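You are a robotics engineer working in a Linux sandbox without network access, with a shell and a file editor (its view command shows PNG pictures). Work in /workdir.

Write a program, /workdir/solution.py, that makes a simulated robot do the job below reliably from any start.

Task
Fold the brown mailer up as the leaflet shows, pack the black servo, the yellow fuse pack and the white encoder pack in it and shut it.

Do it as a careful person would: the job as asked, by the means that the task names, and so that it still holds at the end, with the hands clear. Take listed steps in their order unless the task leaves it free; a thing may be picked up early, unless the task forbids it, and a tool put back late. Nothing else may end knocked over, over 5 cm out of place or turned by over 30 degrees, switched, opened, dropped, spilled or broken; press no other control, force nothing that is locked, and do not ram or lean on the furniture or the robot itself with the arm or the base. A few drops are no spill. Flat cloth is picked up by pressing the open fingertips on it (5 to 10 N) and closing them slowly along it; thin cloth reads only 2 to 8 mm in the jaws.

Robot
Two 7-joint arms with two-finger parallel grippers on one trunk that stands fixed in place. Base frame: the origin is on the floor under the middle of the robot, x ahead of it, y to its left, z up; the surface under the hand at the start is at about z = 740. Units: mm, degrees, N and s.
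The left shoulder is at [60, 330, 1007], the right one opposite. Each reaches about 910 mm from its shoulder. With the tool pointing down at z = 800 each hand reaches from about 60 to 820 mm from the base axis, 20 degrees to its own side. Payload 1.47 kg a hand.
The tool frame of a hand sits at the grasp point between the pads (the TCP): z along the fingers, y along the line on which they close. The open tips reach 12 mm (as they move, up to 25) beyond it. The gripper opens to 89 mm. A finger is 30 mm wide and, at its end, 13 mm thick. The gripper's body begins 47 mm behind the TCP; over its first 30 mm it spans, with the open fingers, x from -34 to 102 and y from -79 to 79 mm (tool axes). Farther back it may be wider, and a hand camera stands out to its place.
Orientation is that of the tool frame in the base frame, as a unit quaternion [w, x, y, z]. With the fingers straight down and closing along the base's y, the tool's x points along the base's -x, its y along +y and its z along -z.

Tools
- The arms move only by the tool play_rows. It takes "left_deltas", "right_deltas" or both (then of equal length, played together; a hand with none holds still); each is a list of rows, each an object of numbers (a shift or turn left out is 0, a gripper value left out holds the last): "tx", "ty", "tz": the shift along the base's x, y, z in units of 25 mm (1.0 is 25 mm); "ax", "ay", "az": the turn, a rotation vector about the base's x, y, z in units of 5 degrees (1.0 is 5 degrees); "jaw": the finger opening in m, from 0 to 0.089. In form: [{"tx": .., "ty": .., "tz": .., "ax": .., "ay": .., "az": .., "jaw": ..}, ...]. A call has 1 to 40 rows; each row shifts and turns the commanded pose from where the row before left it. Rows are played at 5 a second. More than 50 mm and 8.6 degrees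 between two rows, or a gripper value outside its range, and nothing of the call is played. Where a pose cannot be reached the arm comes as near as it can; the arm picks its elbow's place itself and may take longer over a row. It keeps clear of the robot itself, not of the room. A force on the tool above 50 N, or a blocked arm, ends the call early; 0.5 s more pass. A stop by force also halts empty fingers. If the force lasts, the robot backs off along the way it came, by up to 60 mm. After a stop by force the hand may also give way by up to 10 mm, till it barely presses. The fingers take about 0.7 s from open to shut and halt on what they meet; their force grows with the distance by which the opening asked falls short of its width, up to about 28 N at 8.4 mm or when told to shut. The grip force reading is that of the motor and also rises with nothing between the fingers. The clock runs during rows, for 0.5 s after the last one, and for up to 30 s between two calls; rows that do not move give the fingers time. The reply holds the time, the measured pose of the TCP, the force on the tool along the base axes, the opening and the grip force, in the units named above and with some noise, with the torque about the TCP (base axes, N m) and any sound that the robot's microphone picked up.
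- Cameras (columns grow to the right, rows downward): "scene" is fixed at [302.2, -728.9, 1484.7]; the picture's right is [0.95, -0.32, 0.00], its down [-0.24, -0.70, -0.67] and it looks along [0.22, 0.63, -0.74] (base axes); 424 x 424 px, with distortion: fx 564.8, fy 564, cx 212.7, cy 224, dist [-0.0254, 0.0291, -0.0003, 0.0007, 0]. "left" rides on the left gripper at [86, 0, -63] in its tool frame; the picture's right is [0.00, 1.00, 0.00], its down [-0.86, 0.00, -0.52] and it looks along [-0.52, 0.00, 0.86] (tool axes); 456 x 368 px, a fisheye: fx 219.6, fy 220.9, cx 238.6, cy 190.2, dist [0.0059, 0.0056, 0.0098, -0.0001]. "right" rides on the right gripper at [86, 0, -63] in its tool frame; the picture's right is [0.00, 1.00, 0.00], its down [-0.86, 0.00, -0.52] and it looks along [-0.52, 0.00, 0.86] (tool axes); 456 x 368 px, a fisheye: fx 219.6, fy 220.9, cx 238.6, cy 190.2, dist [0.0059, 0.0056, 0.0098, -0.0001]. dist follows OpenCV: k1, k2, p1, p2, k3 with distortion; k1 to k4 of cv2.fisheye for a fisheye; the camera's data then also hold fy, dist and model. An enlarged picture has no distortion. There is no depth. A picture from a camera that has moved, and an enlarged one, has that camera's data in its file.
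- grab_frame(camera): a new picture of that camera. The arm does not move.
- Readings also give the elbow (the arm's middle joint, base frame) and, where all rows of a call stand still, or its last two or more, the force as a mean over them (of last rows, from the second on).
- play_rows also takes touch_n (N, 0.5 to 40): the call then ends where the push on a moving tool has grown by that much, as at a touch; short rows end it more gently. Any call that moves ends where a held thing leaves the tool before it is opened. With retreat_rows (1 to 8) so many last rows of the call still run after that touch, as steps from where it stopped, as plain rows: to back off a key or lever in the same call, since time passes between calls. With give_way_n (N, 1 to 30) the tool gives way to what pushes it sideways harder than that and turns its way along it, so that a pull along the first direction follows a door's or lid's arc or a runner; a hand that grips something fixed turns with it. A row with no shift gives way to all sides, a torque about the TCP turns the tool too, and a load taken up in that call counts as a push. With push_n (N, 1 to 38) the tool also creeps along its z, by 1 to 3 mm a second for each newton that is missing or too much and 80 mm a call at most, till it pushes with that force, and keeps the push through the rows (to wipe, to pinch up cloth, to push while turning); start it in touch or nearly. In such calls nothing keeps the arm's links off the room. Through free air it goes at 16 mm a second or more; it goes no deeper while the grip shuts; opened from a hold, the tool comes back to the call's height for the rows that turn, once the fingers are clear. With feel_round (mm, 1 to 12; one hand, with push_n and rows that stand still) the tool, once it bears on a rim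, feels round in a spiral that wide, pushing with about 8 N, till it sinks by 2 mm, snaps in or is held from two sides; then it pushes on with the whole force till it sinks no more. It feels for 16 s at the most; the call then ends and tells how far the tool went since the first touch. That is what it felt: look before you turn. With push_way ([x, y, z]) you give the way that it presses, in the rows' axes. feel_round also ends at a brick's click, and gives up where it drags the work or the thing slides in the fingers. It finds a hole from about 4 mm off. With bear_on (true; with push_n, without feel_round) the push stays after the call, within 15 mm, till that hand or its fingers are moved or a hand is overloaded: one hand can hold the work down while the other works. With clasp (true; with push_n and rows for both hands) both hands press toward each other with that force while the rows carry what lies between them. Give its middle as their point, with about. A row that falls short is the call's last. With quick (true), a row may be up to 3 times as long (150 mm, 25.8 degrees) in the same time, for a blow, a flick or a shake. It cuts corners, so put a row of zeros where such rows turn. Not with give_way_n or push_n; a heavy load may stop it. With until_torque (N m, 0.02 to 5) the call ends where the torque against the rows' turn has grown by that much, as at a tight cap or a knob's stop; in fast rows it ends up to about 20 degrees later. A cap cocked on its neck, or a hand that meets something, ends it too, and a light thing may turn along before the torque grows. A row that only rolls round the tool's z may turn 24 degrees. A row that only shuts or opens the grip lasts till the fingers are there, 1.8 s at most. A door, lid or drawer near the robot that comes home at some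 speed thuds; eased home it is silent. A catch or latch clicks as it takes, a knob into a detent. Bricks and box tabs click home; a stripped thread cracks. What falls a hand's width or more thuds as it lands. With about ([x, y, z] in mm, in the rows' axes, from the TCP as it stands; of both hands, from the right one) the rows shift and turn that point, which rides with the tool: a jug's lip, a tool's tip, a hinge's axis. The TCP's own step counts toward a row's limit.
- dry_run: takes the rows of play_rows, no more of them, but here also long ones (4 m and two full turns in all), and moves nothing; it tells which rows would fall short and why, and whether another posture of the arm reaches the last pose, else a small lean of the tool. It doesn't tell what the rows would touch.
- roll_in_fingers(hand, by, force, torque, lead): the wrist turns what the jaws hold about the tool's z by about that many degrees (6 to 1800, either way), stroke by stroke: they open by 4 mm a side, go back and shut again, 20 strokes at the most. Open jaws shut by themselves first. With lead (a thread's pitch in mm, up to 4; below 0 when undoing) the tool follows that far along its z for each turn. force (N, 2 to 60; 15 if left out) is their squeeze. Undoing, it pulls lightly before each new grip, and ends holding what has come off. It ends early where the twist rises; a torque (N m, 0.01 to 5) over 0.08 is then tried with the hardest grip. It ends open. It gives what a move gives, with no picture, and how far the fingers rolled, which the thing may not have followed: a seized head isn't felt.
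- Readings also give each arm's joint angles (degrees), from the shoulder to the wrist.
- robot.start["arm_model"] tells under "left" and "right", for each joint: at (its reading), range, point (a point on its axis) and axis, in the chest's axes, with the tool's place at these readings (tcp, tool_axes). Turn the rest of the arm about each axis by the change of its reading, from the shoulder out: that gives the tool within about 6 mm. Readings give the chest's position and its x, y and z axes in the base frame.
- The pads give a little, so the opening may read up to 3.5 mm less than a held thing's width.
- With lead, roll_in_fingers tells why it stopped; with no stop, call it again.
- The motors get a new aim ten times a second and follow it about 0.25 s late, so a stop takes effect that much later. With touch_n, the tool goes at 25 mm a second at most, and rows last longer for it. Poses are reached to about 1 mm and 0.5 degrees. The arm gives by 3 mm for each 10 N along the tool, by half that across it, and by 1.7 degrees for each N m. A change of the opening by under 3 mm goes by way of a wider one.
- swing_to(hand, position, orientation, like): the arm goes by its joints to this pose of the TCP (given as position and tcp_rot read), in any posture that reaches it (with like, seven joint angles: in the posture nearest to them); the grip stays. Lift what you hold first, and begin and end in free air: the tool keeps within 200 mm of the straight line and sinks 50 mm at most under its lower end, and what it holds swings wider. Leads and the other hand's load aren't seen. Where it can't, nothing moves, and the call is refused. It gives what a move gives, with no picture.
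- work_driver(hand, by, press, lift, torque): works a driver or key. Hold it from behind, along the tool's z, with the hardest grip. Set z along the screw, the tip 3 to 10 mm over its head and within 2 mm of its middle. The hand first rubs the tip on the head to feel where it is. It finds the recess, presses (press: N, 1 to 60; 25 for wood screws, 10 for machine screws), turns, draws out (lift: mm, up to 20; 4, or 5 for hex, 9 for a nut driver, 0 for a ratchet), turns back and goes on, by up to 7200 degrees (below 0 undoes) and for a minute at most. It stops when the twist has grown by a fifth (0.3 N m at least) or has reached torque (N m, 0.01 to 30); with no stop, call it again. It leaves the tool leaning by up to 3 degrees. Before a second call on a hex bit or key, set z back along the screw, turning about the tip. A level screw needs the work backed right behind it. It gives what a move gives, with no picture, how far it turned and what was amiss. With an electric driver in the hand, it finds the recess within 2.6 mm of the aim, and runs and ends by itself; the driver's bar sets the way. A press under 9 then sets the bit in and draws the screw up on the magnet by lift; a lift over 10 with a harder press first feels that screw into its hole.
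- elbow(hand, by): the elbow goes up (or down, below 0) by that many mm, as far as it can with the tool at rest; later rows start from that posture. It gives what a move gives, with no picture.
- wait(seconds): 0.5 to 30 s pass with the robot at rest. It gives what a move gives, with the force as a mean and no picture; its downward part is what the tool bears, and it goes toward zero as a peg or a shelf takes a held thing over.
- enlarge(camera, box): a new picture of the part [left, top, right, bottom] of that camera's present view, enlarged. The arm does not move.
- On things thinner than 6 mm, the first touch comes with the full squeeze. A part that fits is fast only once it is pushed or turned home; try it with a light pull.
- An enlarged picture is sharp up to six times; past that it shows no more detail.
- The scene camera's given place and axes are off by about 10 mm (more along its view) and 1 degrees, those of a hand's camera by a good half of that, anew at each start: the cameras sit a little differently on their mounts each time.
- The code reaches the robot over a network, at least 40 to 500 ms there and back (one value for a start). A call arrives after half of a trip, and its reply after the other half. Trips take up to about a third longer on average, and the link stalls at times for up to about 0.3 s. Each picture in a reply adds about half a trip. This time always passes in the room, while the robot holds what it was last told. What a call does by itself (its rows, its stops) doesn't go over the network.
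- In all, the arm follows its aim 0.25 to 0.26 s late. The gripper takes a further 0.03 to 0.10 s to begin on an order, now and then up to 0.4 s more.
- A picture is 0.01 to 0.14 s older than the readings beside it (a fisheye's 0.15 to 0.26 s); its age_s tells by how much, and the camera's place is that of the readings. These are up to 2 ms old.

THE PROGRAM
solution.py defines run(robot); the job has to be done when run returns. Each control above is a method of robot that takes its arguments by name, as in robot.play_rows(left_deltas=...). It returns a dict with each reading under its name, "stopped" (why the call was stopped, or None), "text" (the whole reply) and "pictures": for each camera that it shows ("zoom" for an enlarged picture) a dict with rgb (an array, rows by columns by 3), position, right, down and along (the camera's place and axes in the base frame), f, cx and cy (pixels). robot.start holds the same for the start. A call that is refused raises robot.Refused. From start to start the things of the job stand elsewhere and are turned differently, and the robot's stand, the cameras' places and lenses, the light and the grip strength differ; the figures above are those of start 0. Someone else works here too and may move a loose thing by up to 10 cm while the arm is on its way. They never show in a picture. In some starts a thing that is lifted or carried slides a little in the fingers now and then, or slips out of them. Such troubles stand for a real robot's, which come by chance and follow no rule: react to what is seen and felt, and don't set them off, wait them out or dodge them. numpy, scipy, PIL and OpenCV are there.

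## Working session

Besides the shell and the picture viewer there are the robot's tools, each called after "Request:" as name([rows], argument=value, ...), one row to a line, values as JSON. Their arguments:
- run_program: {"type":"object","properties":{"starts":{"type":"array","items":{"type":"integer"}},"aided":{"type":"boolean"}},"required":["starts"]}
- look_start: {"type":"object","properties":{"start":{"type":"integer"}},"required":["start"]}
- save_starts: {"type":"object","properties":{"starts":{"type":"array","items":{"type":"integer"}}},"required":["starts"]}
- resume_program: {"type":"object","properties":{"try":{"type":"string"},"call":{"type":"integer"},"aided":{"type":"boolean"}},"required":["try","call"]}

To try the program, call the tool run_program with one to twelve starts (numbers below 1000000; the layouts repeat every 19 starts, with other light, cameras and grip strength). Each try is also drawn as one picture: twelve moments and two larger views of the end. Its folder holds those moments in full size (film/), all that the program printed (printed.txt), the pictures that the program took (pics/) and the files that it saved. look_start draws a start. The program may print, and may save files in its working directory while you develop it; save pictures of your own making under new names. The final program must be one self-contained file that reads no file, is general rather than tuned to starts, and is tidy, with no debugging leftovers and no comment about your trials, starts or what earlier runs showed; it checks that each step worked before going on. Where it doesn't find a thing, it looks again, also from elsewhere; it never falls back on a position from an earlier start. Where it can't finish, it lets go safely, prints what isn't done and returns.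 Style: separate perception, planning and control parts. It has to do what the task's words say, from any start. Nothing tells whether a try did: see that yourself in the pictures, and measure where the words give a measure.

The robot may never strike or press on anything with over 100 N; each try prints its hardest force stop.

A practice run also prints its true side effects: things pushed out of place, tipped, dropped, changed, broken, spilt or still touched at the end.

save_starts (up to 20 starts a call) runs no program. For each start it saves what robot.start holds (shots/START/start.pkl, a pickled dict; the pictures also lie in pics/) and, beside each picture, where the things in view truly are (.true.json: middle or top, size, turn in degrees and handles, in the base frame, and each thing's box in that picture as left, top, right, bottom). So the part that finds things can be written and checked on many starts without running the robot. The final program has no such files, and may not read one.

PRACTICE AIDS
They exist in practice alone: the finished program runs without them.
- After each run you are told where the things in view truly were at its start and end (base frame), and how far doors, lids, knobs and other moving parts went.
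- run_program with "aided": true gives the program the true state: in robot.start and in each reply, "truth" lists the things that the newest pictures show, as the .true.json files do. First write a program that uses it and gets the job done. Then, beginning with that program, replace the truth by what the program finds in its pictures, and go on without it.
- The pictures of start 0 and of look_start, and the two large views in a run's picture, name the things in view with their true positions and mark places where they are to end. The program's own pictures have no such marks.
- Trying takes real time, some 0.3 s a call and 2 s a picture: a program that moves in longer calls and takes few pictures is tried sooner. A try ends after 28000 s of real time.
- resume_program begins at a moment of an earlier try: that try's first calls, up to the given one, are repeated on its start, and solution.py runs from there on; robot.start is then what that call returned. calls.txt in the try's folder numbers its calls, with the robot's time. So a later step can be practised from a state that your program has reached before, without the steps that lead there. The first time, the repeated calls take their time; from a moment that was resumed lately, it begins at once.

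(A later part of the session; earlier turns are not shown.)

Request:
run_program(starts=[122,40,114,27,46,33,35,36], aided=true)

```text
start 122: the program ran to its end; ended at 1111 s after 527 calls; force stops 0; side effects: none; picture: runs/070_start122/film.png
truly, at the start (base frame, mm): brown mailer middle [518.0, -137.0, 741.0], turned -65.0 degrees; black servo middle [680.0, 66.0, 751.0], turned 44.0 degrees; brown mailer inside top [522.0, -135.0, 743.0], turned -65.0 degrees; yellow fuse pack middle [745.0, 184.0, 748.0], turned 179.0 degrees; white encoder pack middle [541.0, -477.0, 749.0], turned 97.0 degrees; brown mailer left inner wall middle [438.0, 35.0, 741.0], turned to 0.0 degrees (shut 90.0, open 0.0); brown mailer left wall top middle [453.0, 4.0, 741.0], turned to 0.0 degrees (shut 90.0, open 0.0); brown mailer front wall middle [439.0, -174.0, 741.0], turned to -0.0 degrees (shut 90.0, open 0.0); brown mailer right front ear middle [486.0, -273.0, 741.0], turned to -0.0 degrees (shut 90.0, open 0.0); brown mailer left outer wall middle [468.0, -28.0, 741.0], turned to -0.0 degrees (shut 90.0, open 0.0); brown mailer left back ear middle [550.0, 0.0, 741.0], turned to 0.0 degrees (shut 90.0, open 0.0); brown mailer left front ear middle [393.0, -74.0, 741.0], turned to -0.0 degrees (shut 90.0, open 0.0); brown mailer right outer wall middle [569.0, -245.0, 741.0], turned to -0.0 degrees (shut 90.0, open 0.0); brown mailer left lid wing middle [634.0, 28.0, 741.0], turned to -0.0 degrees (shut 90.0, open 0.0); brown mailer right wall top middle [584.0, -277.0, 741.0], turned to 0.0 degrees (shut 90.0, open 0.0); brown mailer right inner wall middle [598.0, -308.0, 741.0], turned to 0.0 degrees (shut 90.0, open 0.0)
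truly, at the end (base frame, mm): brown mailer left wall top middle [484.0, 68.0, 805.0], turned to 84.0 degrees (shut 90.0, open 0.0); brown mailer right wall top middle [475.0, -102.0, 805.0], turned to 84.5 degrees (shut 90.0, open 0.0); brown mailer left front ear middle [450.0, 70.0, 773.0], turned to 89.8 degrees (shut 90.0, open 0.0); brown mailer right front ear middle [441.0, -100.0, 773.0], turned to 89.5 degrees (shut 90.0, open 0.0); brown mailer left lid wing middle [484.0, 59.0, 779.0], turned to 92.8 degrees (shut 90.0, open 0.0); brown mailer right lid wing middle [476.0, -93.0, 779.0], turned to 92.6 degrees (shut 90.0, open 0.0); brown mailer left outer wall middle [484.0, 71.0, 773.0], turned to 89.6 degrees (shut 90.0, open 0.0); brown mailer left inner wall middle [484.0, 64.0, 774.0], turned to 95.3 degrees (shut 90.0, open 0.0); brown mailer right outer wall middle [475.0, -106.0, 773.0], turned to 89.6 degrees (shut 90.0, open 0.0); brown mailer right inner wall middle [475.0, -98.0, 774.0], turned to 94.8 degrees (shut 90.0, open 0.0); brown mailer lid middle [480.0, -17.0, 803.0], turned to 90.7 degrees (shut 90.0, open 0.0); brown mailer front wall middle [421.0, -14.0, 773.0], turned to 85.7 degrees (shut 90.0, open 0.0); brown mailer tuck flap middle [425.0, -14.0, 773.0], turned to 88.8 degrees (shut 90.0, open 0.0); brown mailer back wall middle [535.0, -20.0, 773.0], turned to 91.2 degrees (shut 90.0, open 0.0)
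truly, parts that move: brown mailer left inner wall turns from 90 (shut) to 0 (open) degrees: 0 at the start, -0.4 to 109 on the way, 95.3 at the end; brown mailer left wall top turns from 90 (shut) to 0 (open) degrees: 0 at the start, -0.3 to 98.4 on the way, 84 at the end; brown mailer front wall turns from 90 (shut) to 0 (open) degrees: -0 at the start, -0 to 146 on the way, 85.7 at the end; brown mailer right front ear turns from 90 (shut) to 0 (open) degrees: -0 at the start, -26.4 to 161.6 on the way, 89.5 at the end; brown mailer left outer wall turns from 90 (shut) to 0 (open) degrees: -0 at the start, -0.1 to 90.7 on the way, 89.6 at the end; brown mailer left back ear turns from 90 (shut) to 0 (open) degrees: 0 at the start, -1.1 to 169.1 on the way, 89.5 at the end; brown mailer left front ear turns from 90 (shut) to 0 (open) degrees: -0 at the start, -26.4 to 163 on the way, 89.8 at the end; brown mailer right outer wall turns from 90 (shut) to 0 (open) degrees: -0 at the start, -0 to 90.5 on the way, 89.6 at the end
Setback while trying to pack the black servo: stopped in row 5 (left hand): the held thing left the tool; the commanded pose is now the measured one
Setback while trying to pack the yellow fuse pack: stopped in row 29 (left hand): the held thing left the tool; the commanded pose is now the measured one
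The attempt to shut the lid didn't take.
The mailer is folded, packed and shut.

start 40: the program ran to its end; ended at 787 s after 409 calls; force stops 0; side effects: none; picture: runs/070_start40/film.png
truly, at the start (base frame, mm): brown mailer middle [370.0, 71.0, 741.0], turned -95.0 degrees; black servo middle [630.0, 319.0, 750.0], turned 90.0 degrees; brown mailer inside top [374.0, 71.0, 743.0], turned -95.0 degrees; yellow fuse pack middle [548.0, 302.0, 748.0], turned 38.0 degrees; white encoder pack middle [505.0, -306.0, 749.0], turned -89.0 degrees; brown mailer left inner wall middle [387.0, 260.0, 741.0], turned to 0.0 degrees (shut 90.0, open 0.0); brown mailer left wall top middle [384.0, 226.0, 741.0], turned to 0.0 degrees (shut 90.0, open 0.0); brown mailer right back ear middle [446.0, -46.0, 741.0], turned to 0.0 degrees (shut 90.0, open 0.0); brown mailer left outer wall middle [381.0, 191.0, 741.0], turned to -0.0 degrees (shut 90.0, open 0.0); brown mailer right inner wall middle [352.0, -117.0, 741.0], turned to 0.0 degrees (shut 90.0, open 0.0); brown mailer right wall top middle [355.0, -83.0, 741.0], turned to 0.0 degrees (shut 90.0, open 0.0); brown mailer right outer wall middle [358.0, -48.0, 741.0], turned to -0.0 degrees (shut 90.0, open 0.0); brown mailer left back ear middle [466.0, 173.0, 741.0], turned to 0.0 degrees (shut 90.0, open 0.0); brown mailer right lid wing middle [534.0, -45.0, 741.0], turned to 0.0 degrees (shut 90.0, open 0.0); brown mailer left front ear middle [294.0, 189.0, 741.0], turned to -0.0 degrees (shut 90.0, open 0.0); brown mailer left lid wing middle [553.0, 155.0, 741.0], turned to 0.0 degrees (shut 90.0, open 0.0)
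truly, at the end (base frame, mm): brown mailer middle [457.0, 0.0, 741.0], turned -90.0 degrees; brown mailer right wall top middle [457.0, -85.0, 805.0], turned to 82.9 degrees (shut 90.0, open 0.0); brown mailer left wall top middle [456.0, 85.0, 805.0], turned to 85.9 degrees (shut 90.0, open 0.0); brown mailer right front ear middle [423.0, -85.0, 773.0], turned to 89.5 degrees (shut 90.0, open 0.0); brown mailer left front ear middle [423.0, 85.0, 773.0], turned to 89.5 degrees (shut 90.0, open 0.0); brown mailer right lid wing middle [461.0, -77.0, 779.0], turned to 89.0 degrees (shut 90.0, open 0.0); brown mailer left lid wing middle [460.0, 76.0, 780.0], turned to 93.5 degrees (shut 90.0, open 0.0); brown mailer right outer wall middle [457.0, -89.0, 773.0], turned to 89.6 degrees (shut 90.0, open 0.0); brown mailer left outer wall middle [456.0, 89.0, 773.0], turned to 89.5 degrees (shut 90.0, open 0.0); brown mailer right inner wall middle [457.0, -81.0, 774.0], turned to 96.4 degrees (shut 90.0, open 0.0); brown mailer left inner wall middle [456.0, 81.0, 774.0], turned to 93.5 degrees (shut 90.0, open 0.0); brown mailer lid middle [460.0, 0.0, 803.0], turned to 93.2 degrees (shut 90.0, open 0.0); brown mailer front wall middle [398.0, 0.0, 773.0], turned to 86.0 degrees (shut 90.0, open 0.0); brown mailer tuck flap middle [404.0, 0.0, 773.0], turned to 86.0 degrees (shut 90.0, open 0.0)
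truly, parts that move: brown mailer left inner wall turns from 90 (shut) to 0 (open) degrees: 0 at the start, 0 to 109 on the way, 93.5 at the end; brown mailer left wall top turns from 90 (shut) to 0 (open) degrees: 0 at the start, -0.2 to 98.1 on the way, 85.9 at the end; brown mailer right back ear turns from 90 (shut) to 0 (open) degrees: 0 at the start, 0 to 160.2 on the way, 89.5 at the end; brown mailer left outer wall turns from 90 (shut) to 0 (open) degrees: -0 at the start, -0.1 to 90.7 on the way, 89.5 at the end; brown mailer right inner wall turns from 90 (shut) to 0 (open) degrees: 0 at the start, -0.1 to 109.4 on the way, 96.4 at the end; brown mailer right wall top turns from 90 (shut) to 0 (open) degrees: 0 at the start, 0 to 98.2 on the way, 82.9 at the end; brown mailer right outer wall turns from 90 (shut) to 0 (open) degrees: -0 at the start, -0.1 to 90.5 on the way, 89.6 at the end; brown mailer left back ear turns from 90 (shut) to 0 (open) degrees: 0 at the start, -1.3 to 165.7 on the way, 89.5 at the end
The mailer is folded, packed and shut.

start 114: the program ran to its end; ended at 954 s after 506 calls; force stops 0; side effects: none; picture: runs/070_start114/film.png
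truly, at the start (base frame, mm): brown mailer middle [356.0, -134.0, 741.0], turned -90.0 degrees; black servo middle [473.0, 146.0, 750.0], turned -175.0 degrees; brown mailer inside top [360.0, -134.0, 743.0], turned -90.0 degrees; yellow fuse pack middle [428.0, 229.0, 748.0], turned -87.0 degrees; white encoder pack middle [274.0, -335.0, 749.0], turned 87.0 degrees; brown mailer right back ear middle [444.0, -243.0, 741.0], turned to 0.0 degrees (shut 90.0, open 0.0); brown mailer right lid wing middle [532.0, -233.0, 741.0], turned to 0.0 degrees (shut 90.0, open 0.0); brown mailer right outer wall middle [357.0, -254.0, 741.0], turned to -0.0 degrees (shut 90.0, open 0.0); brown mailer right wall top middle [357.0, -289.0, 741.0], turned to 0.0 degrees (shut 90.0, open 0.0); brown mailer back wall middle [444.0, -133.0, 741.0], turned to -0.0 degrees (shut 90.0, open 0.0); brown mailer right inner wall middle [358.0, -323.0, 741.0], turned to 0.0 degrees (shut 90.0, open 0.0); brown mailer lid middle [530.0, -132.0, 741.0], turned to -0.0 degrees (shut 90.0, open 0.0); brown mailer right front ear middle [270.0, -244.0, 741.0], turned to -0.0 degrees (shut 90.0, open 0.0); brown mailer tuck flap middle [613.0, -132.0, 741.0], turned to -0.0 degrees (shut 90.0, open 0.0); brown mailer front wall middle [268.0, -134.0, 741.0], turned to 0.0 degrees (shut 90.0, open 0.0); brown mailer left back ear middle [442.0, -23.0, 741.0], turned to 0.0 degrees (shut 90.0, open 0.0)
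truly, at the end (base frame, mm): brown mailer middle [455.0, -19.0, 741.0], turned -91.0 degrees; brown mailer left wall top middle [456.0, 66.0, 805.0], turned to 84.9 degrees (shut 90.0, open 0.0); brown mailer right wall top middle [453.0, -104.0, 805.0], turned to 84.9 degrees (shut 90.0, open 0.0); brown mailer left front ear middle [423.0, 67.0, 773.0], turned to 89.5 degrees (shut 90.0, open 0.0); brown mailer right front ear middle [420.0, -103.0, 773.0], turned to 89.5 degrees (shut 90.0, open 0.0); brown mailer right lid wing middle [458.0, -96.0, 780.0], turned to 89.0 degrees (shut 90.0, open 0.0); brown mailer left lid wing middle [461.0, 57.0, 780.0], turned to 92.4 degrees (shut 90.0, open 0.0); brown mailer left outer wall middle [457.0, 70.0, 773.0], turned to 89.5 degrees (shut 90.0, open 0.0); brown mailer right outer wall middle [453.0, -108.0, 773.0], turned to 89.5 degrees (shut 90.0, open 0.0); brown mailer left inner wall middle [456.0, 62.0, 774.0], turned to 94.4 degrees (shut 90.0, open 0.0); brown mailer right inner wall middle [453.0, -100.0, 774.0], turned to 94.4 degrees (shut 90.0, open 0.0); brown mailer lid middle [460.0, -19.0, 804.0], turned to 94.1 degrees (shut 90.0, open 0.0); brown mailer tuck flap middle [403.0, -18.0, 775.0], turned to 84.7 degrees (shut 90.0, open 0.0); brown mailer front wall middle [396.0, -18.0, 773.0], turned to 86.0 degrees (shut 90.0, open 0.0); brown mailer back wall middle [513.0, -20.0, 773.0], turned to 86.6 degrees (shut 90.0, open 0.0); mailer leaflet middle [800.0, -126.0, 873.0], turned -90.0 degrees
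truly, parts that move: brown mailer right back ear turns from 90 (shut) to 0 (open) degrees: 0 at the start, 0 to 158.6 on the way, 89.4 at the end; brown mailer right lid wing turns from 90 (shut) to 0 (open) degrees: 0 at the start, 0 to 161.8 on the way, 89 at the end; brown mailer right outer wall turns from 90 (shut) to 0 (open) degrees: -0 at the start, -0.1 to 90.4 on the way, 89.5 at the end; brown mailer right wall top turns from 90 (shut) to 0 (open) degrees: 0 at the start, 0 to 97.9 on the way, 84.9 at the end; brown mailer back wall turns from 90 (shut) to 0 (open) degrees: -0 at the start, -0 to 87.4 on the way, 86.6 at the end; brown mailer right inner wall turns from 90 (shut) to 0 (open) degrees: 0 at the start, -0.1 to 109.3 on the way, 94.4 at the end; brown mailer lid turns from 90 (shut) to 0 (open) degrees: -0 at the start, -0.9 to 94.1 on the way, 94.1 at the end; brown mailer right front ear turns from 90 (shut) to 0 (open) degrees: -0 at the start, -27.9 to 167.9 on the way, 89.5 at the end
The attempt to shut the lid didn't take.
The mailer is folded, packed and shut.

start 27: the program ran to its end; ended at 1010 s after 429 calls; force stops 0; side effects: none; picture: runs/070_start27/film.png
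truly, at the start (base frame, mm): brown mailer middle [518.0, -137.0, 741.0], turned -65.0 degrees; black servo middle [680.0, 66.0, 751.0], turned 44.0 degrees; brown mailer inside top [522.0, -135.0, 743.0], turned -65.0 degrees; yellow fuse pack middle [745.0, 184.0, 748.0], turned 179.0 degrees; white encoder pack middle [541.0, -477.0, 749.0], turned 97.0 degrees; brown mailer front wall middle [439.0, -174.0, 741.0], turned to -0.0 degrees (shut 90.0, open 0.0); brown mailer right front ear middle [486.0, -273.0, 741.0], turned to -0.0 degrees (shut 90.0, open 0.0); brown mailer left front ear middle [393.0, -74.0, 741.0], turned to -0.0 degrees (shut 90.0, open 0.0); brown mailer right outer wall middle [569.0, -245.0, 741.0], turned to -0.0 degrees (shut 90.0, open 0.0); brown mailer right wall top middle [584.0, -277.0, 741.0], turned to 0.0 degrees (shut 90.0, open 0.0); brown mailer right inner wall middle [598.0, -308.0, 741.0], turned to 0.0 degrees (shut 90.0, open 0.0); brown mailer left outer wall middle [468.0, -28.0, 741.0], turned to -0.0 degrees (shut 90.0, open 0.0); brown mailer back wall middle [598.0, -99.0, 741.0], turned to -0.0 degrees (shut 90.0, open 0.0); brown mailer right back ear middle [643.0, -200.0, 741.0], turned to 0.0 degrees (shut 90.0, open 0.0); brown mailer left wall top middle [453.0, 4.0, 741.0], turned to 0.0 degrees (shut 90.0, open 0.0); brown mailer left inner wall middle [438.0, 35.0, 741.0], turned to 0.0 degrees (shut 90.0, open 0.0)
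truly, at the end (base frame, mm): brown mailer middle [470.0, -21.0, 741.0], turned -91.0 degrees; brown mailer right wall top middle [469.0, -106.0, 805.0], turned to 85.5 degrees (shut 90.0, open 0.0); brown mailer left wall top middle [471.0, 64.0, 805.0], turned to 84.9 degrees (shut 90.0, open 0.0); brown mailer right front ear middle [435.0, -106.0, 773.0], turned to 89.5 degrees (shut 90.0, open 0.0); brown mailer left front ear middle [437.0, 65.0, 773.0], turned to 89.5 degrees (shut 90.0, open 0.0); brown mailer right lid wing middle [475.0, -98.0, 780.0], turned to 90.3 degrees (shut 90.0, open 0.0); brown mailer right outer wall middle [469.0, -109.0, 773.0], turned to 89.5 degrees (shut 90.0, open 0.0); brown mailer left outer wall middle [471.0, 68.0, 773.0], turned to 89.5 degrees (shut 90.0, open 0.0); brown mailer left lid wing middle [477.0, 55.0, 780.0], turned to 93.7 degrees (shut 90.0, open 0.0); brown mailer right inner wall middle [469.0, -102.0, 774.0], turned to 93.8 degrees (shut 90.0, open 0.0); brown mailer left inner wall middle [471.0, 61.0, 774.0], turned to 94.4 degrees (shut 90.0, open 0.0); brown mailer lid middle [476.0, -21.0, 804.0], turned to 95.1 degrees (shut 90.0, open 0.0); brown mailer tuck flap middle [419.0, -20.0, 775.0], turned to 83.6 degrees (shut 90.0, open 0.0); brown mailer front wall middle [411.0, -20.0, 773.0], turned to 85.8 degrees (shut 90.0, open 0.0); brown mailer back wall middle [528.0, -21.0, 773.0], turned to 85.6 degrees (shut 90.0, open 0.0)
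truly, parts that move: brown mailer front wall turns from 90 (shut) to 0 (open) degrees: -0 at the start, -0 to 144.8 on the way, 85.8 at the end; brown mailer right front ear turns from 90 (shut) to 0 (open) degrees: -0 at the start, -23.1 to 163.1 on the way, 89.5 at the end; brown mailer left front ear turns from 90 (shut) to 0 (open) degrees: -0 at the start, -23.1 to 164.6 on the way, 89.5 at the end; brown mailer right outer wall turns from 90 (shut) to 0 (open) degrees: -0 at the start, -0 to 90.5 on the way, 89.5 at the end; brown mailer right wall top turns from 90 (shut) to 0 (open) degrees: 0 at the start, 0 to 98.6 on the way, 85.5 at the end; brown mailer right inner wall turns from 90 (shut) to 0 (open) degrees: 0 at the start, -0.2 to 108.8 on the way, 93.8 at the end; brown mailer left outer wall turns from 90 (shut) to 0 (open) degrees: -0 at the start, -0.1 to 90.7 on the way, 89.5 at the end; brown mailer back wall turns from 90 (shut) to 0 (open) degrees: -0 at the start, -0 to 87.6 on the way, 85.6 at the end
The mailer is folded, packed and shut.

start 46: the program ran to its end; ended at 873 s after 470 calls; force stops 0; side effects: none; picture: runs/070_start46/film.png
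truly, at the start (base frame, mm): brown mailer middle [518.0, -137.0, 741.0], turned -65.0 degrees; black servo middle [680.0, 66.0, 751.0], turned 44.0 degrees; brown mailer inside top [522.0, -135.0, 743.0], turned -65.0 degrees; yellow fuse pack middle [745.0, 184.0, 748.0], turned 179.0 degrees; white encoder pack middle [541.0, -477.0, 749.0], turned 97.0 degrees; brown mailer right front ear middle [486.0, -273.0, 741.0], turned to -0.0 degrees (shut 90.0, open 0.0); brown mailer right outer wall middle [569.0, -245.0, 741.0], turned to -0.0 degrees (shut 90.0, open 0.0); brown mailer right wall top middle [584.0, -277.0, 741.0], turned to 0.0 degrees (shut 90.0, open 0.0); brown mailer right inner wall middle [598.0, -308.0, 741.0], turned to 0.0 degrees (shut 90.0, open 0.0); brown mailer front wall middle [439.0, -174.0, 741.0], turned to -0.0 degrees (shut 90.0, open 0.0); brown mailer right back ear middle [643.0, -200.0, 741.0], turned to 0.0 degrees (shut 90.0, open 0.0); brown mailer back wall middle [598.0, -99.0, 741.0], turned to -0.0 degrees (shut 90.0, open 0.0); brown mailer left inner wall middle [438.0, 35.0, 741.0], turned to 0.0 degrees (shut 90.0, open 0.0); brown mailer left front ear middle [393.0, -74.0, 741.0], turned to -0.0 degrees (shut 90.0, open 0.0); brown mailer left wall top middle [453.0, 4.0, 741.0], turned to 0.0 degrees (shut 90.0, open 0.0); brown mailer left outer wall middle [468.0, -28.0, 741.0], turned to -0.0 degrees (shut 90.0, open 0.0)
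truly, at the end (base frame, mm): brown mailer right wall top middle [492.0, -111.0, 805.0], turned to 83.6 degrees (shut 90.0, open 0.0); brown mailer left wall top middle [485.0, 59.0, 805.0], turned to 81.8 degrees (shut 90.0, open 0.0); brown mailer right front ear middle [458.0, -112.0, 773.0], turned to 89.5 degrees (shut 90.0, open 0.0); brown mailer left front ear middle [452.0, 58.0, 773.0], turned to 89.5 degrees (shut 90.0, open 0.0); brown mailer right lid wing middle [495.0, -100.0, 780.0], turned to 95.5 degrees (shut 90.0, open 0.0); brown mailer right outer wall middle [492.0, -114.0, 773.0], turned to 89.6 degrees (shut 90.0, open 0.0); brown mailer right inner wall middle [492.0, -107.0, 774.0], turned to 95.7 degrees (shut 90.0, open 0.0); brown mailer left lid wing middle [489.0, 50.0, 780.0], turned to 93.8 degrees (shut 90.0, open 0.0); brown mailer left outer wall middle [485.0, 63.0, 773.0], turned to 89.6 degrees (shut 90.0, open 0.0); brown mailer left inner wall middle [485.0, 56.0, 774.0], turned to 97.5 degrees (shut 90.0, open 0.0); brown mailer lid middle [491.0, -26.0, 803.0], turned to 93.0 degrees (shut 90.0, open 0.0); brown mailer tuck flap middle [436.0, -28.0, 773.0], turned to 86.2 degrees (shut 90.0, open 0.0); brown mailer front wall middle [430.0, -28.0, 773.0], turned to 86.1 degrees (shut 90.0, open 0.0); brown mailer back wall middle [546.0, -24.0, 773.0], turned to 88.7 degrees (shut 90.0, open 0.0)
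truly, parts that move: brown mailer right front ear turns from 90 (shut) to 0 (open) degrees: -0 at the start, -26.7 to 164.8 on the way, 89.5 at the end; brown mailer right outer wall turns from 90 (shut) to 0 (open) degrees: -0 at the start, -0 to 90.5 on the way, 89.6 at the end; brown mailer right wall top turns from 90 (shut) to 0 (open) degrees: 0 at the start, 0 to 98.4 on the way, 83.6 at the end; brown mailer right inner wall turns from 90 (shut) to 0 (open) degrees: 0 at the start, -0.3 to 109.1 on the way, 95.7 at the end; brown mailer front wall turns from 90 (shut) to 0 (open) degrees: -0 at the start, -0 to 146.1 on the way, 86.1 at the end; brown mailer right back ear turns from 90 (shut) to 0 (open) degrees: 0 at the start, 0 to 159.5 on the way, 89.6 at the end; brown mailer back wall turns from 90 (shut) to 0 (open) degrees: -0 at the start, -0 to 88.7 on the way, 88.7 at the end; brown mailer left inner wall turns from 90 (shut) to 0 (open) degrees: 0 at the start, 0 to 109.4 on the way, 97.5 at the end
The attempt to shut the lid didn't take.
The mailer is folded, packed and shut.

start 33: the program ran to its end; ended at 818 s after 446 calls; force stops 0; side effects: none; picture: runs/070_start33/film.png
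truly, at the start (base frame, mm): brown mailer middle [421.0, -145.0, 741.0], turned -71.0 degrees; black servo middle [416.0, 158.0, 750.0], turned -179.0 degrees; brown mailer inside top [425.0, -143.0, 743.0], turned -71.0 degrees; yellow fuse pack middle [335.0, 174.0, 748.0], turned 59.0 degrees; white encoder pack middle [438.0, -420.0, 749.0], turned -81.0 degrees; brown mailer left back ear middle [468.0, -13.0, 741.0], turned to 0.0 degrees (shut 90.0, open 0.0); brown mailer left inner wall middle [361.0, 34.0, 741.0], turned to 0.0 degrees (shut 90.0, open 0.0); brown mailer left wall top middle [372.0, 2.0, 741.0], turned to 0.0 degrees (shut 90.0, open 0.0); brown mailer left lid wing middle [555.0, 6.0, 741.0], turned to 0.0 degrees (shut 90.0, open 0.0); brown mailer left outer wall middle [383.0, -31.0, 741.0], turned to -0.0 degrees (shut 90.0, open 0.0); brown mailer right front ear middle [375.0, -277.0, 741.0], turned to -0.0 degrees (shut 90.0, open 0.0); brown mailer right outer wall middle [460.0, -258.0, 741.0], turned to -0.0 degrees (shut 90.0, open 0.0); brown mailer front wall middle [338.0, -173.0, 741.0], turned to 0.0 degrees (shut 90.0, open 0.0); brown mailer right wall top middle [471.0, -291.0, 741.0], turned to 0.0 degrees (shut 90.0, open 0.0); brown mailer right inner wall middle [482.0, -324.0, 741.0], turned to 0.0 degrees (shut 90.0, open 0.0); brown mailer back wall middle [505.0, -116.0, 741.0], turned to -0.0 degrees (shut 90.0, open 0.0)
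truly, at the end (base frame, mm): brown mailer middle [455.0, -20.0, 741.0], turned -88.0 degrees; brown mailer left wall top middle [452.0, 65.0, 805.0], turned to 83.8 degrees (shut 90.0, open 0.0); brown mailer right wall top middle [457.0, -105.0, 805.0], turned to 81.2 degrees (shut 90.0, open 0.0); brown mailer left front ear middle [419.0, 64.0, 773.0], turned to 89.5 degrees (shut 90.0, open 0.0); brown mailer right front ear middle [423.0, -106.0, 773.0], turned to 89.5 degrees (shut 90.0, open 0.0); brown mailer left lid wing middle [457.0, 55.0, 780.0], turned to 94.2 degrees (shut 90.0, open 0.0); brown mailer left outer wall middle [452.0, 68.0, 773.0], turned to 89.6 degrees (shut 90.0, open 0.0); brown mailer left inner wall middle [452.0, 61.0, 774.0], turned to 95.5 degrees (shut 90.0, open 0.0); brown mailer right lid wing middle [461.0, -97.0, 780.0], turned to 90.7 degrees (shut 90.0, open 0.0); brown mailer right outer wall middle [457.0, -109.0, 773.0], turned to 89.6 degrees (shut 90.0, open 0.0); brown mailer right inner wall middle [457.0, -102.0, 775.0], turned to 98.1 degrees (shut 90.0, open 0.0); brown mailer lid middle [459.0, -20.0, 804.0], turned to 93.4 degrees (shut 90.0, open 0.0); brown mailer tuck flap middle [403.0, -22.0, 775.0], turned to 85.6 degrees (shut 90.0, open 0.0); brown mailer front wall middle [396.0, -22.0, 773.0], turned to 86.0 degrees (shut 90.0, open 0.0); brown mailer back wall middle [512.0, -19.0, 773.0], turned to 87.4 degrees (shut 90.0, open 0.0)
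truly, parts that move: brown mailer left back ear turns from 90 (shut) to 0 (open) degrees: 0 at the start, -1.4 to 167.6 on the way, 89.5 at the end; brown mailer left inner wall turns from 90 (shut) to 0 (open) degrees: 0 at the start, 0 to 109.1 on the way, 95.5 at the end; brown mailer left wall top turns from 90 (shut) to 0 (open) degrees: 0 at the start, -0.3 to 98 on the way, 83.8 at the end; brown mailer left lid wing turns from 90 (shut) to 0 (open) degrees: 0 at the start, 0 to 166.7 on the way, 94.2 at the end; brown mailer left outer wall turns from 90 (shut) to 0 (open) degrees: -0 at the start, -0.1 to 90.6 on the way, 89.6 at the end; brown mailer right front ear turns from 90 (shut) to 0 (open) degrees: -0 at the start, -26.7 to 160.3 on the way, 89.5 at the end; brown mailer right outer wall turns from 90 (shut) to 0 (open) degrees: -0 at the start, -0.1 to 90.4 on the way, 89.6 at the end; brown mailer front wall turns from 90 (shut) to 0 (open) degrees: 0 at the start, 0 to 146.1 on the way, 86 at the end
The mailer is folded, packed and shut.

start 35: the program ran to its end; ended at 999 s after 446 calls; force stops 0; side effects: none; picture: runs/070_start35/film.png
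truly, at the start (base frame, mm): brown mailer middle [470.0, -2.0, 741.0], turned -73.0 degrees; black servo middle [423.0, 255.0, 750.0], turned -151.0 degrees; brown mailer inside top [474.0, -1.0, 743.0], turned -73.0 degrees; yellow fuse pack middle [505.0, 242.0, 748.0], turned 174.0 degrees; white encoder pack middle [513.0, -372.0, 749.0], turned 179.0 degrees; brown mailer right inner wall middle [527.0, -182.0, 741.0], turned to 0.0 degrees (shut 90.0, open 0.0); brown mailer right wall top middle [516.0, -150.0, 741.0], turned to 0.0 degrees (shut 90.0, open 0.0); brown mailer right outer wall middle [506.0, -116.0, 741.0], turned to -0.0 degrees (shut 90.0, open 0.0); brown mailer left wall top middle [424.0, 146.0, 741.0], turned to 0.0 degrees (shut 90.0, open 0.0); brown mailer left inner wall middle [413.0, 179.0, 741.0], turned to 0.0 degrees (shut 90.0, open 0.0); brown mailer right front ear middle [420.0, -133.0, 741.0], turned to -0.0 degrees (shut 90.0, open 0.0); brown mailer left outer wall middle [434.0, 113.0, 741.0], turned to -0.0 degrees (shut 90.0, open 0.0); brown mailer right back ear middle [586.0, -81.0, 741.0], turned to 0.0 degrees (shut 90.0, open 0.0); brown mailer left back ear middle [520.0, 129.0, 741.0], turned to 0.0 degrees (shut 90.0, open 0.0); brown mailer left front ear middle [354.0, 77.0, 741.0], turned to -0.0 degrees (shut 90.0, open 0.0); brown mailer left lid wing middle [607.0, 146.0, 741.0], turned to 0.0 degrees (shut 90.0, open 0.0)
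truly, at the end (base frame, mm): brown mailer middle [470.0, -21.0, 741.0], turned -92.0 degrees; brown mailer right wall top middle [467.0, -106.0, 805.0], turned to 84.3 degrees (shut 90.0, open 0.0); brown mailer left wall top middle [472.0, 64.0, 805.0], turned to 82.7 degrees (shut 90.0, open 0.0); brown mailer right front ear middle [433.0, -105.0, 773.0], turned to 89.5 degrees (shut 90.0, open 0.0); brown mailer left front ear middle [438.0, 65.0, 773.0], turned to 89.5 degrees (shut 90.0, open 0.0); brown mailer right outer wall middle [467.0, -110.0, 773.0], turned to 89.5 degrees (shut 90.0, open 0.0); brown mailer right lid wing middle [474.0, -96.0, 780.0], turned to 95.5 degrees (shut 90.0, open 0.0); brown mailer right inner wall middle [467.0, -103.0, 774.0], turned to 95.0 degrees (shut 90.0, open 0.0); brown mailer left outer wall middle [472.0, 67.0, 773.0], turned to 89.6 degrees (shut 90.0, open 0.0); brown mailer left inner wall middle [472.0, 60.0, 774.0], turned to 96.6 degrees (shut 90.0, open 0.0); brown mailer left lid wing middle [478.0, 53.0, 780.0], turned to 95.9 degrees (shut 90.0, open 0.0); brown mailer lid middle [475.0, -21.0, 803.0], turned to 95.6 degrees (shut 90.0, open 0.0); brown mailer front wall middle [411.0, -19.0, 773.0], turned to 85.6 degrees (shut 90.0, open 0.0); brown mailer tuck flap middle [418.0, -20.0, 773.0], turned to 83.3 degrees (shut 90.0, open 0.0); brown mailer back wall middle [528.0, -23.0, 773.0], turned to 86.1 degrees (shut 90.0, open 0.0)
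truly, parts that move: brown mailer right inner wall turns from 90 (shut) to 0 (open) degrees: 0 at the start, -0.5 to 109.3 on the way, 95 at the end; brown mailer right wall top turns from 90 (shut) to 0 (open) degrees: 0 at the start, 0 to 98.1 on the way, 84.3 at the end; brown mailer right outer wall turns from 90 (shut) to 0 (open) degrees: -0 at the start, -0.1 to 90.5 on the way, 89.5 at the end; brown mailer left wall top turns from 90 (shut) to 0 (open) degrees: 0 at the start, -0.3 to 98.1 on the way, 82.7 at the end; brown mailer left inner wall turns from 90 (shut) to 0 (open) degrees: 0 at the start, 0 to 109.3 on the way, 96.6 at the end; brown mailer right front ear turns from 90 (shut) to 0 (open) degrees: -0 at the start, -20 to 159.3 on the way, 89.5 at the end; brown mailer left outer wall turns from 90 (shut) to 0 (open) degrees: -0 at the start, -0.1 to 90.6 on the way, 89.6 at the end; brown mailer right back ear turns from 90 (shut) to 0 (open) degrees: 0 at the start, -1.4 to 163.4 on the way, 89.5 at the end
The mailer is folded, packed and shut.

start 36: the program ran to its end; ended at 977 s after 439 calls; force stops 0; side effects: none; picture: runs/070_start36/film.png
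truly, at the start (base frame, mm): brown mailer middle [549.0, 28.0, 741.0], turned -75.0 degrees; black servo middle [609.0, 293.0, 750.0], turned -54.0 degrees; brown mailer inside top [553.0, 29.0, 743.0], turned -75.0 degrees; yellow fuse pack middle [627.0, 204.0, 748.0], turned -6.0 degrees; white encoder pack middle [585.0, -264.0, 749.0], turned -19.0 degrees; brown mailer left front ear middle [436.0, 111.0, 741.0], turned to -0.0 degrees (shut 90.0, open 0.0); brown mailer left inner wall middle [499.0, 210.0, 741.0], turned to 0.0 degrees (shut 90.0, open 0.0); brown mailer left wall top middle [508.0, 177.0, 741.0], turned to 0.0 degrees (shut 90.0, open 0.0); brown mailer left outer wall middle [517.0, 144.0, 741.0], turned to -0.0 degrees (shut 90.0, open 0.0); brown mailer right front ear middle [495.0, -101.0, 741.0], turned to -0.0 degrees (shut 90.0, open 0.0); brown mailer left back ear middle [603.0, 157.0, 741.0], turned to 0.0 degrees (shut 90.0, open 0.0); brown mailer front wall middle [464.0, 5.0, 741.0], turned to 0.0 degrees (shut 90.0, open 0.0); brown mailer right outer wall middle [581.0, -88.0, 741.0], turned to -0.0 degrees (shut 90.0, open 0.0); brown mailer right wall top middle [590.0, -121.0, 741.0], turned to 0.0 degrees (shut 90.0, open 0.0); brown mailer right inner wall middle [599.0, -154.0, 741.0], turned to 0.0 degrees (shut 90.0, open 0.0); brown mailer back wall middle [634.0, 51.0, 741.0], turned to -0.0 degrees (shut 90.0, open 0.0)
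truly, at the end (base frame, mm): brown mailer left wall top middle [482.0, 87.0, 805.0], turned to 81.5 degrees (shut 90.0, open 0.0); brown mailer right wall top middle [484.0, -84.0, 805.0], turned to 84.6 degrees (shut 90.0, open 0.0); brown mailer left front ear middle [449.0, 86.0, 773.0], turned to 89.5 degrees (shut 90.0, open 0.0); brown mailer right front ear middle [450.0, -84.0, 773.0], turned to 89.5 degrees (shut 90.0, open 0.0); brown mailer left lid wing middle [483.0, 77.0, 779.0], turned to 94.3 degrees (shut 90.0, open 0.0); brown mailer right lid wing middle [484.0, -75.0, 779.0], turned to 90.9 degrees (shut 90.0, open 0.0); brown mailer left outer wall middle [482.0, 90.0, 773.0], turned to 89.6 degrees (shut 90.0, open 0.0); brown mailer left inner wall middle [482.0, 83.0, 775.0], turned to 97.8 degrees (shut 90.0, open 0.0); brown mailer right outer wall middle [484.0, -87.0, 773.0], turned to 89.6 degrees (shut 90.0, open 0.0); brown mailer right inner wall middle [484.0, -80.0, 774.0], turned to 94.7 degrees (shut 90.0, open 0.0); brown mailer lid middle [483.0, 1.0, 802.0], turned to 91.1 degrees (shut 90.0, open 0.0); brown mailer front wall middle [424.0, 1.0, 773.0], turned to 86.2 degrees (shut 90.0, open 0.0); brown mailer tuck flap middle [429.0, 1.0, 772.0], turned to 88.4 degrees (shut 90.0, open 0.0); brown mailer back wall middle [539.0, 2.0, 773.0], turned to 91.2 degrees (shut 90.0, open 0.0)
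truly, parts that move: brown mailer left front ear turns from 90 (shut) to 0 (open) degrees: -0 at the start, -27.9 to 165.4 on the way, 89.5 at the end; brown mailer left inner wall turns from 90 (shut) to 0 (open) degrees: 0 at the start, 0 to 109.4 on the way, 97.8 at the end; brown mailer left wall top turns from 90 (shut) to 0 (open) degrees: 0 at the start, -0.3 to 98.1 on the way, 81.5 at the end; brown mailer left outer wall turns from 90 (shut) to 0 (open) degrees: -0 at the start, -0 to 90.6 on the way, 89.6 at the end; brown mailer right front ear turns from 90 (shut) to 0 (open) degrees: -0 at the start, -27.9 to 164.5 on the way, 89.5 at the end; brown mailer left back ear turns from 90 (shut) to 0 (open) degrees: 0 at the start, -1.4 to 165.5 on the way, 89.5 at the end; brown mailer front wall turns from 90 (shut) to 0 (open) degrees: 0 at the start, 0 to 146.7 on the way, 86.2 at the end; brown mailer right outer wall turns from 90 (shut) to 0 (open) degrees: -0 at the start, -0 to 90.5 on the way, 89.6 at the end
The mailer is folded, packed and shut.
```

```bash
cd /workdir; cp old/solution_068.py solution.py; for s in 122 40 114 27 46 33 35 36; do echo == $s $(grep "    D" runs/070_start$s/log.txt | tr -d '\n' | tr -s ' '); sed -E 's/L(fe|be|ow|wt|iw|lidg)=[0-9-]+ //g; s/R(fe|be|ow|wt|iw|lidg)=[0-9-]+ //g' runs/070_start$s/log.txt | grep -v "swing\|   Q\|^   ! t[0-9]* \[\] \|S l1\|S r1 " | awk '/## shut/,0' | cut -c1-130; done
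```

```text
== 122 D False 22 [[-1, -4, 13], [2, -4, 12]] D False 7 [[0, -5, 11], [5, -3, 11]]
## shut the lid t933
  v62 t952 ag0.98 (479.7,-15.6,-3.3) bw=83 fw=88 tuck=50 | err [ 0.9  0.5 -0.3] 
   S r15  d(-0.7 -0.9 -0.1) bw87 lid23 tuck116 wg 93 93 tip-fw(39,63) [[0, 1, 13], [0, 1, 3]] 47.7
   ! t977 ['stopped in row 2 (right hand): the held thing left the tool; the commanded pose is now the measured one'] 
   ! t979 ['stopped in row 3 (right hand): the held thing left the tool; the commanded pose is now the measured one'] 
   S r8   d(-0.8 -1.0 -0.1) bw91 lid64 tuck120 wg 93 93 tip-fw(18,-11) [[0, 1, 13], [0, 2, 2]] 46.8
   S r4   d(-0.2 -1.3 0.3) bw91 lid75 tuck99 wg 93 93 tip-fw(1,-30) [[0, 1, 13], [2, -1, 2]] 63.0
   S r3   d(-0.4 -1.4 0.3) bw91 lid91 tuck88 wg 93 92 tip-fw(3,-62) [[0, 1, 13], [0, 0, 3]] 61.2
   L bw91.2 lid91.2 tuck88 fw85.8 [-0.7 -0.2  3. ]
   L bw91.2 lid91.2 tuck88 fw85.8 [-0.3  1.2 -0.3]
  v63 t1025 ag0.98 (479.2,-17.6,-3.0) bw=89 fw=86 tuck=88 lid=97 | err [-0.2 -0.6  0. ] lid+6
The attempt to shut the lid didn't take.
  v64 t1028 ag0.98 (479.6,-17.6,-3.0) bw=90 fw=86 tuck=88 lid=97 | err [ 0.1 -0.6  0. ] lid+6
  v65 t1046 ag0.96 (480.3,-16.5,-3.2) bw=90 fw=87 tuck=88 lid=98 | err [ 0.8  0.5 -0.2] lid+7
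   S r3   d(-0.9 -0.5 0.2) bw91 lid91 tuck89 wg 93 92 tip-fw(3,-61) [[0, 0, 13], [0, 0, 1]] 52.1
   L bw91.2 lid90.8 tuck89 fw85.7 [-0.   0.   0.5]
   L bw91.2 lid90.7 tuck89 fw85.7 [-0.8 -0.5 -0.5]
  v66 t1110 ag0.98 (479.7,-17.5,-3.1) bw=91 fw=86 tuck=86 lid=84 | err [ 0.2 -0.4 -0.1] lid-7
The mailer is folded, packed and shut.
== 40 D False 18 [[0, 7, 17], [-2, 6, 17]] D False 6 [[-1, -3, 14], [5, -1, 13]]
## shut the lid t713
  v49 t730 ag0.90 (458.3,1.1,0.5) bw=84 fw=86 tuck=48 | err [2.2 1.  0.4] 
   S r15  d(-1.7 -1.0 -0.4) bw86 lid27 tuck112 wg 94 88 tip-fw(35,62) [[-1, 0, 13], [0, 0, 3]] 48.1
   S r8   d(-1.7 -1.1 -0.3) bw88 lid68 tuck116 wg 94 88 tip-fw(18,-12) [[0, 1, 13], [-1, -1, 2]] 44.9
   S r4   d(-1.7 -1.1 -0.3) bw88 lid75 tuck97 wg 94 89 tip-fw(0,-24) [[0, 0, 13], [2, 0, 3]] 62.4
   S r3   d(-1.7 -1.1 -0.3) bw89 lid93 tuck86 wg 94 90 tip-fw(3,-60) [[0, 1, 13], [-1, -1, 2]] 58.4
   L bw88.6 lid93.3 tuck86 fw86.0 [-1.  -0.3  1.8]
   L bw88.6 lid93.2 tuck86 fw86.0 [ 0.2 -0.6  0.7]
  v50 t787 ag0.96 (456.5,1.2,0.1) bw=87 fw=86 tuck=88 lid=95 | err [-0.2  1.2 -0.1] 
The mailer is folded, packed and shut.
== 114 D False 12 [[2, -3, 12], [2, -6, 18]]
## shut the lid t819
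  v57 t835 ag0.95 (456.2,-18.0,-0.9) bw=85 fw=84 tuck=45 | err [2.3 0.8 0.2] 
   S r15  d(-1.8 -0.8 -0.1) bw86 lid37 tuck109 wg 92 89 tip-fw(24,49) [[-1, 0, 14], [-1, -1, 3]] 48.5
   S r8   d(-1.7 -0.9 -0.2) bw86 lid71 tuck110 wg 92 89 tip-fw(14,-14) [[-1, 0, 14], [0, 1, 1]] 46.3
   S r4   d(-1.5 -1.0 -0.0) bw86 lid78 tuck94 wg 92 91 tip-fw(1,-27) [[-1, 1, 14], [2, 0, 3]] 60.5
   S r3   d(-1.6 -1.0 -0.1) bw87 lid94 tuck85 wg 92 91 tip-fw(3,-58) [[0, 0, 14], [0, 0, 2]] 57.6
   L bw86.6 lid94.1 tuck85 fw86.0 [ 0.3 -0.2  1.8]
   L bw86.6 lid94.1 tuck85 fw86.0 [-0.9 -0.2 -0.5]
  v58 t890 ag0.98 (453.6,-18.8,-1.1) bw=85 fw=85 tuck=88 lid=89 | err [-1.1  0.2 -0.1] lid-5
The attempt to shut the lid didn't take.
  v59 t892 ag0.96 (452.9,-19.1,-1.1) bw=86 fw=86 tuck=88 lid=89 | err [-1.8 -0.2 -0. ] lid-5
  v60 t907 ag0.91 (455.6,-18.4,-0.7) bw=87 fw=85 tuck=88 lid=87 | err [1.  0.5 0.3] lid-7
   S r3   d(-1.0 -0.6 -0.4) bw87 lid94 tuck85 wg 92 91 tip-fw(3,-58) [[0, 1, 13], [0, -1, 2]] 55.2
   L bw86.6 lid94.1 tuck85 fw86.0 [ 0.1 -0.4  1.6]
   L bw86.6 lid94.1 tuck85 fw86.0 [ 0.3  1.1 -0.8]
  v61 t954 ag0.98 (453.6,-19.4,-1.4) bw=86 fw=85 tuck=88 lid=88 | err [-1.2 -0.4 -0.3] lid-6
The mailer is folded, packed and shut.
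== 27 D False 21 [[-1, -4, 11], [4, -4, 13]] D False 6 [[4, 0, 10], [5, -2, 12]]
## shut the lid t909
  v53 t929 ag0.98 (469.4,-19.1,-1.5) bw=84 fw=86 tuck=49 | err [ 0.4  1.7 -0.8] 
   S r15  d(0.0 -1.6 0.5) bw85 lid32 tuck108 wg 94 92 tip-fw(29,58) [[0, -1, 12], [-1, 0, 3]] 48.3
   S r8   d(0.0 -1.7 0.5) bw85 lid73 tuck111 wg 94 92 tip-fw(16,-16) [[1, 0, 12], [-1, 1, 2]] 44.9
   S r4   d(0.5 -1.7 0.8) bw86 lid80 tuck93 wg 94 92 tip-fw(1,-28) [[1, 0, 12], [2, 0, 2]] 60.6
   S r3   d(0.5 -1.8 0.7) bw86 lid95 tuck84 wg 94 92 tip-fw(3,-58) [[1, 0, 12], [0, 0, 3]] 58.4
   L bw85.6 lid95.2 tuck84 fw85.8 [-0.  -0.1  1.6]
   L bw85.6 lid95.1 tuck84 fw85.8 [ 0.  -0.2 -0.2]
  v54 t1008 ag0.97 (469.6,-19.8,-0.6) bw=85 fw=86 tuck=88 lid=93 | err [-0.3  1.1  0.1] tuck+4
The mailer is folded, packed and shut.
== 46 D False 21 [[-1, -4, 14], [3, -2, 10]] D False 6 [[3, -3, 10], [4, -2, 12]]
## shut the lid t727
  v51 t744 ag0.97 (487.7,-23.5,1.2) bw=83 fw=88 tuck=50 | err [ 1.   1.1 -0.3] 
   S r15  d(-1.1 -1.1 0.2) bw86 lid26 tuck112 wg 94 96 tip-fw(36,63) [[0, 1, 13], [0, 0, 4]] 48.5
   S r8   d(-0.9 -1.2 0.1) bw88 lid68 tuck116 wg 94 96 tip-fw(17,-13) [[0, 1, 13], [-1, 0, 2]] 46.1
   ! t769 ['stopped in row 3 (right hand): the held thing left the tool; the commanded pose is now the measured one'] 
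   S r4   d(0.7 -1.9 1.1) bw89 lid76 tuck97 wg 94 96 tip-fw(1,-28) [[1, 0, 13], [2, -1, 2]] 62.0
   S r3   d(0.7 -2.0 1.1) bw89 lid92 tuck87 wg 94 96 tip-fw(3,-58) [[1, 0, 13], [-1, 1, 2]] 59.9
   L bw88.7 lid92.1 tuck87 fw86.1 [-0.9  0.6  1.9]
   L bw88.7 lid92.1 tuck87 fw86.1 [ 0.3 -0.2 -0.4]
  v52 t803 ag0.97 (488.9,-24.8,2.4) bw=87 fw=87 tuck=88 lid=87 | err [0.4 0.8 0.1] lid-5
The attempt to shut the lid didn't take.
  v53 t805 ag0.98 (488.6,-25.3,2.4) bw=88 fw=86 tuck=88 lid=88 | err [0.  0.2 0.1] lid-4
  v54 t820 ag0.97 (490.0,-24.6,2.1) bw=89 fw=86 tuck=88 lid=90 | err [ 1.5  1.  -0.2] 
   S r3   d(-1.5 -1.1 0.2) bw89 lid93 tuck86 wg 94 96 tip-fw(3,-60) [[0, 0, 13], [-1, 1, 2]] 53.8
   L bw88.7 lid93.0 tuck86 fw86.1 [ 0.3 -0.2  1.6]
   L bw88.7 lid93.0 tuck86 fw86.1 [-0.6 -0.1 -0.1]
  v55 t873 ag0.97 (489.4,-24.4,2.1) bw=88 fw=86 tuck=88 lid=87 | err [ 0.8  1.3 -0.2] lid-6
The mailer is folded, packed and shut.
== 33 D False 20 [[-1, -6, 15], [3, -4, 15]] D False 6 [[4, -1, 14], [5, -4, 14]]
## shut the lid t748
  v55 t764 ag0.95 (455.9,-20.3,1.3) bw=84 fw=86 tuck=48 | err [ 1.8 -0.4 -0.2] Rlidg+4
   S r15  d(-1.6 0.3 0.0) bw86 lid31 tuck111 wg 94 91 tip-fw(31,57) [[0, 1, 13], [-1, -1, 3]] 47.9
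   S r8   d(-1.8 0.2 0.1) bw86 lid70 tuck113 wg 94 91 tip-fw(16,-14) [[0, 1, 13], [-1, 0, 3]] 47.0
   S r4   d(-1.4 0.1 0.4) bw87 lid78 tuck95 wg 94 91 tip-fw(1,-27) [[0, 0, 13], [2, 0, 2]] 61.1
   S r3   d(-1.5 0.1 0.4) bw87 lid93 tuck86 wg 94 95 tip-fw(3,-58) [[0, 1, 13], [-1, 1, 2]] 59.1
   L bw87.4 lid93.4 tuck86 fw86.0 [-0.9 -0.2  1.9]
   L bw87.4 lid93.4 tuck86 fw86.0 [ 0.2 -0.2  0. ]
  v56 t818 ag0.98 (455.6,-22.3,1.7) bw=86 fw=86 tuck=88 lid=94 | err [ 1.  -2.   0.1] Rlidg+4
The mailer is folded, packed and shut.
== 35 D False 21 [[3, 4, 12], [6, -2, 14]] D False 7 [[-7, -3, 17], [7, -2, 15]]
## shut the lid t906
  v55 t924 ag0.92 (468.6,-21.6,-2.3) bw=84 fw=86 tuck=56 | err [ 0.2 -0.8 -0.4] tuck+9
   S r15  d(0.6 0.7 0.3) bw86 lid37 tuck107 wg 96 97 tip-fw(21,49) [[0, 0, 12], [-2, -1, 4]] 48.8
   S r8   d(0.9 0.7 0.5) bw86 lid72 tuck108 wg 96 97 tip-fw(13,-15) [[0, -1, 12], [-1, 1, 2]] 47.1
   S r4   d(1.0 0.6 0.5) bw86 lid80 tuck93 wg 96 97 tip-fw(1,-30) [[-1, 0, 13], [2, 0, 2]] 60.9
   S r3   d(1.0 0.6 0.5) bw86 lid96 tuck83 wg 96 97 tip-fw(3,-60) [[1, 0, 12], [-1, 1, 2]] 58.9
   L bw86.1 lid95.7 tuck83 fw85.6 [-1.  -0.   1.5]
   L bw86.1 lid95.6 tuck83 fw85.6 [ 0.1 -0.1  0.1]
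  v56 t997 ag0.97 (468.9,-22.4,-1.6) bw=85 fw=86 tuck=88 lid=94 | err [-0.8 -1.3  0. ] tuck+5
The mailer is folded, packed and shut.
== 36 D False 18 [[4, 4, 12], [4, 0, 12]] D False 8 [[-3, -3, 14], [5, -1, 10]] D False 9 [[-2, -3, 13], [6, 0, 10]] D False 10 [[-2, -4, 14], [6, -1, 10]]
## shut the lid t885
  v53 t904 ag0.91 (483.7,3.0,0.4) bw=84 fw=87 tuck=47 | err [ 1.1  1.4 -0.3] Rlidg+4
   S r15  d(-1.0 -1.3 -0.0) bw86 lid28 tuck112 wg 94 95 tip-fw(34,61) [[-1, 0, 13], [0, 0, 3]] 49.0
   S r8   d(-0.9 -1.3 0.2) bw90 lid66 tuck118 wg 94 91 tip-fw(17,-12) [[-1, 0, 12], [0, 0, 3]] 45.7
   S r4   d(-0.6 -1.5 0.3) bw91 lid73 tuck100 wg 94 91 tip-fw(1,-27) [[-1, 1, 12], [2, 0, 2]] 61.5
   S r3   d(-0.9 -1.4 0.2) bw91 lid91 tuck88 wg 94 95 tip-fw(3,-61) [[0, 0, 12], [-1, -1, 2]] 58.8
   L bw91.2 lid91.1 tuck88 fw86.2 [-0.5 -0.2  1.8]
   L bw91.2 lid91.1 tuck88 fw86.2 [ 0.4 -0.3 -0.9]
  v54 t976 ag0.98 (483.0,2.1,0.7) bw=89 fw=86 tuck=88 lid=96 | err [-0.1  0.5  0.1] Rlidg+4 lid+4
The mailer is folded, packed and shut.
```

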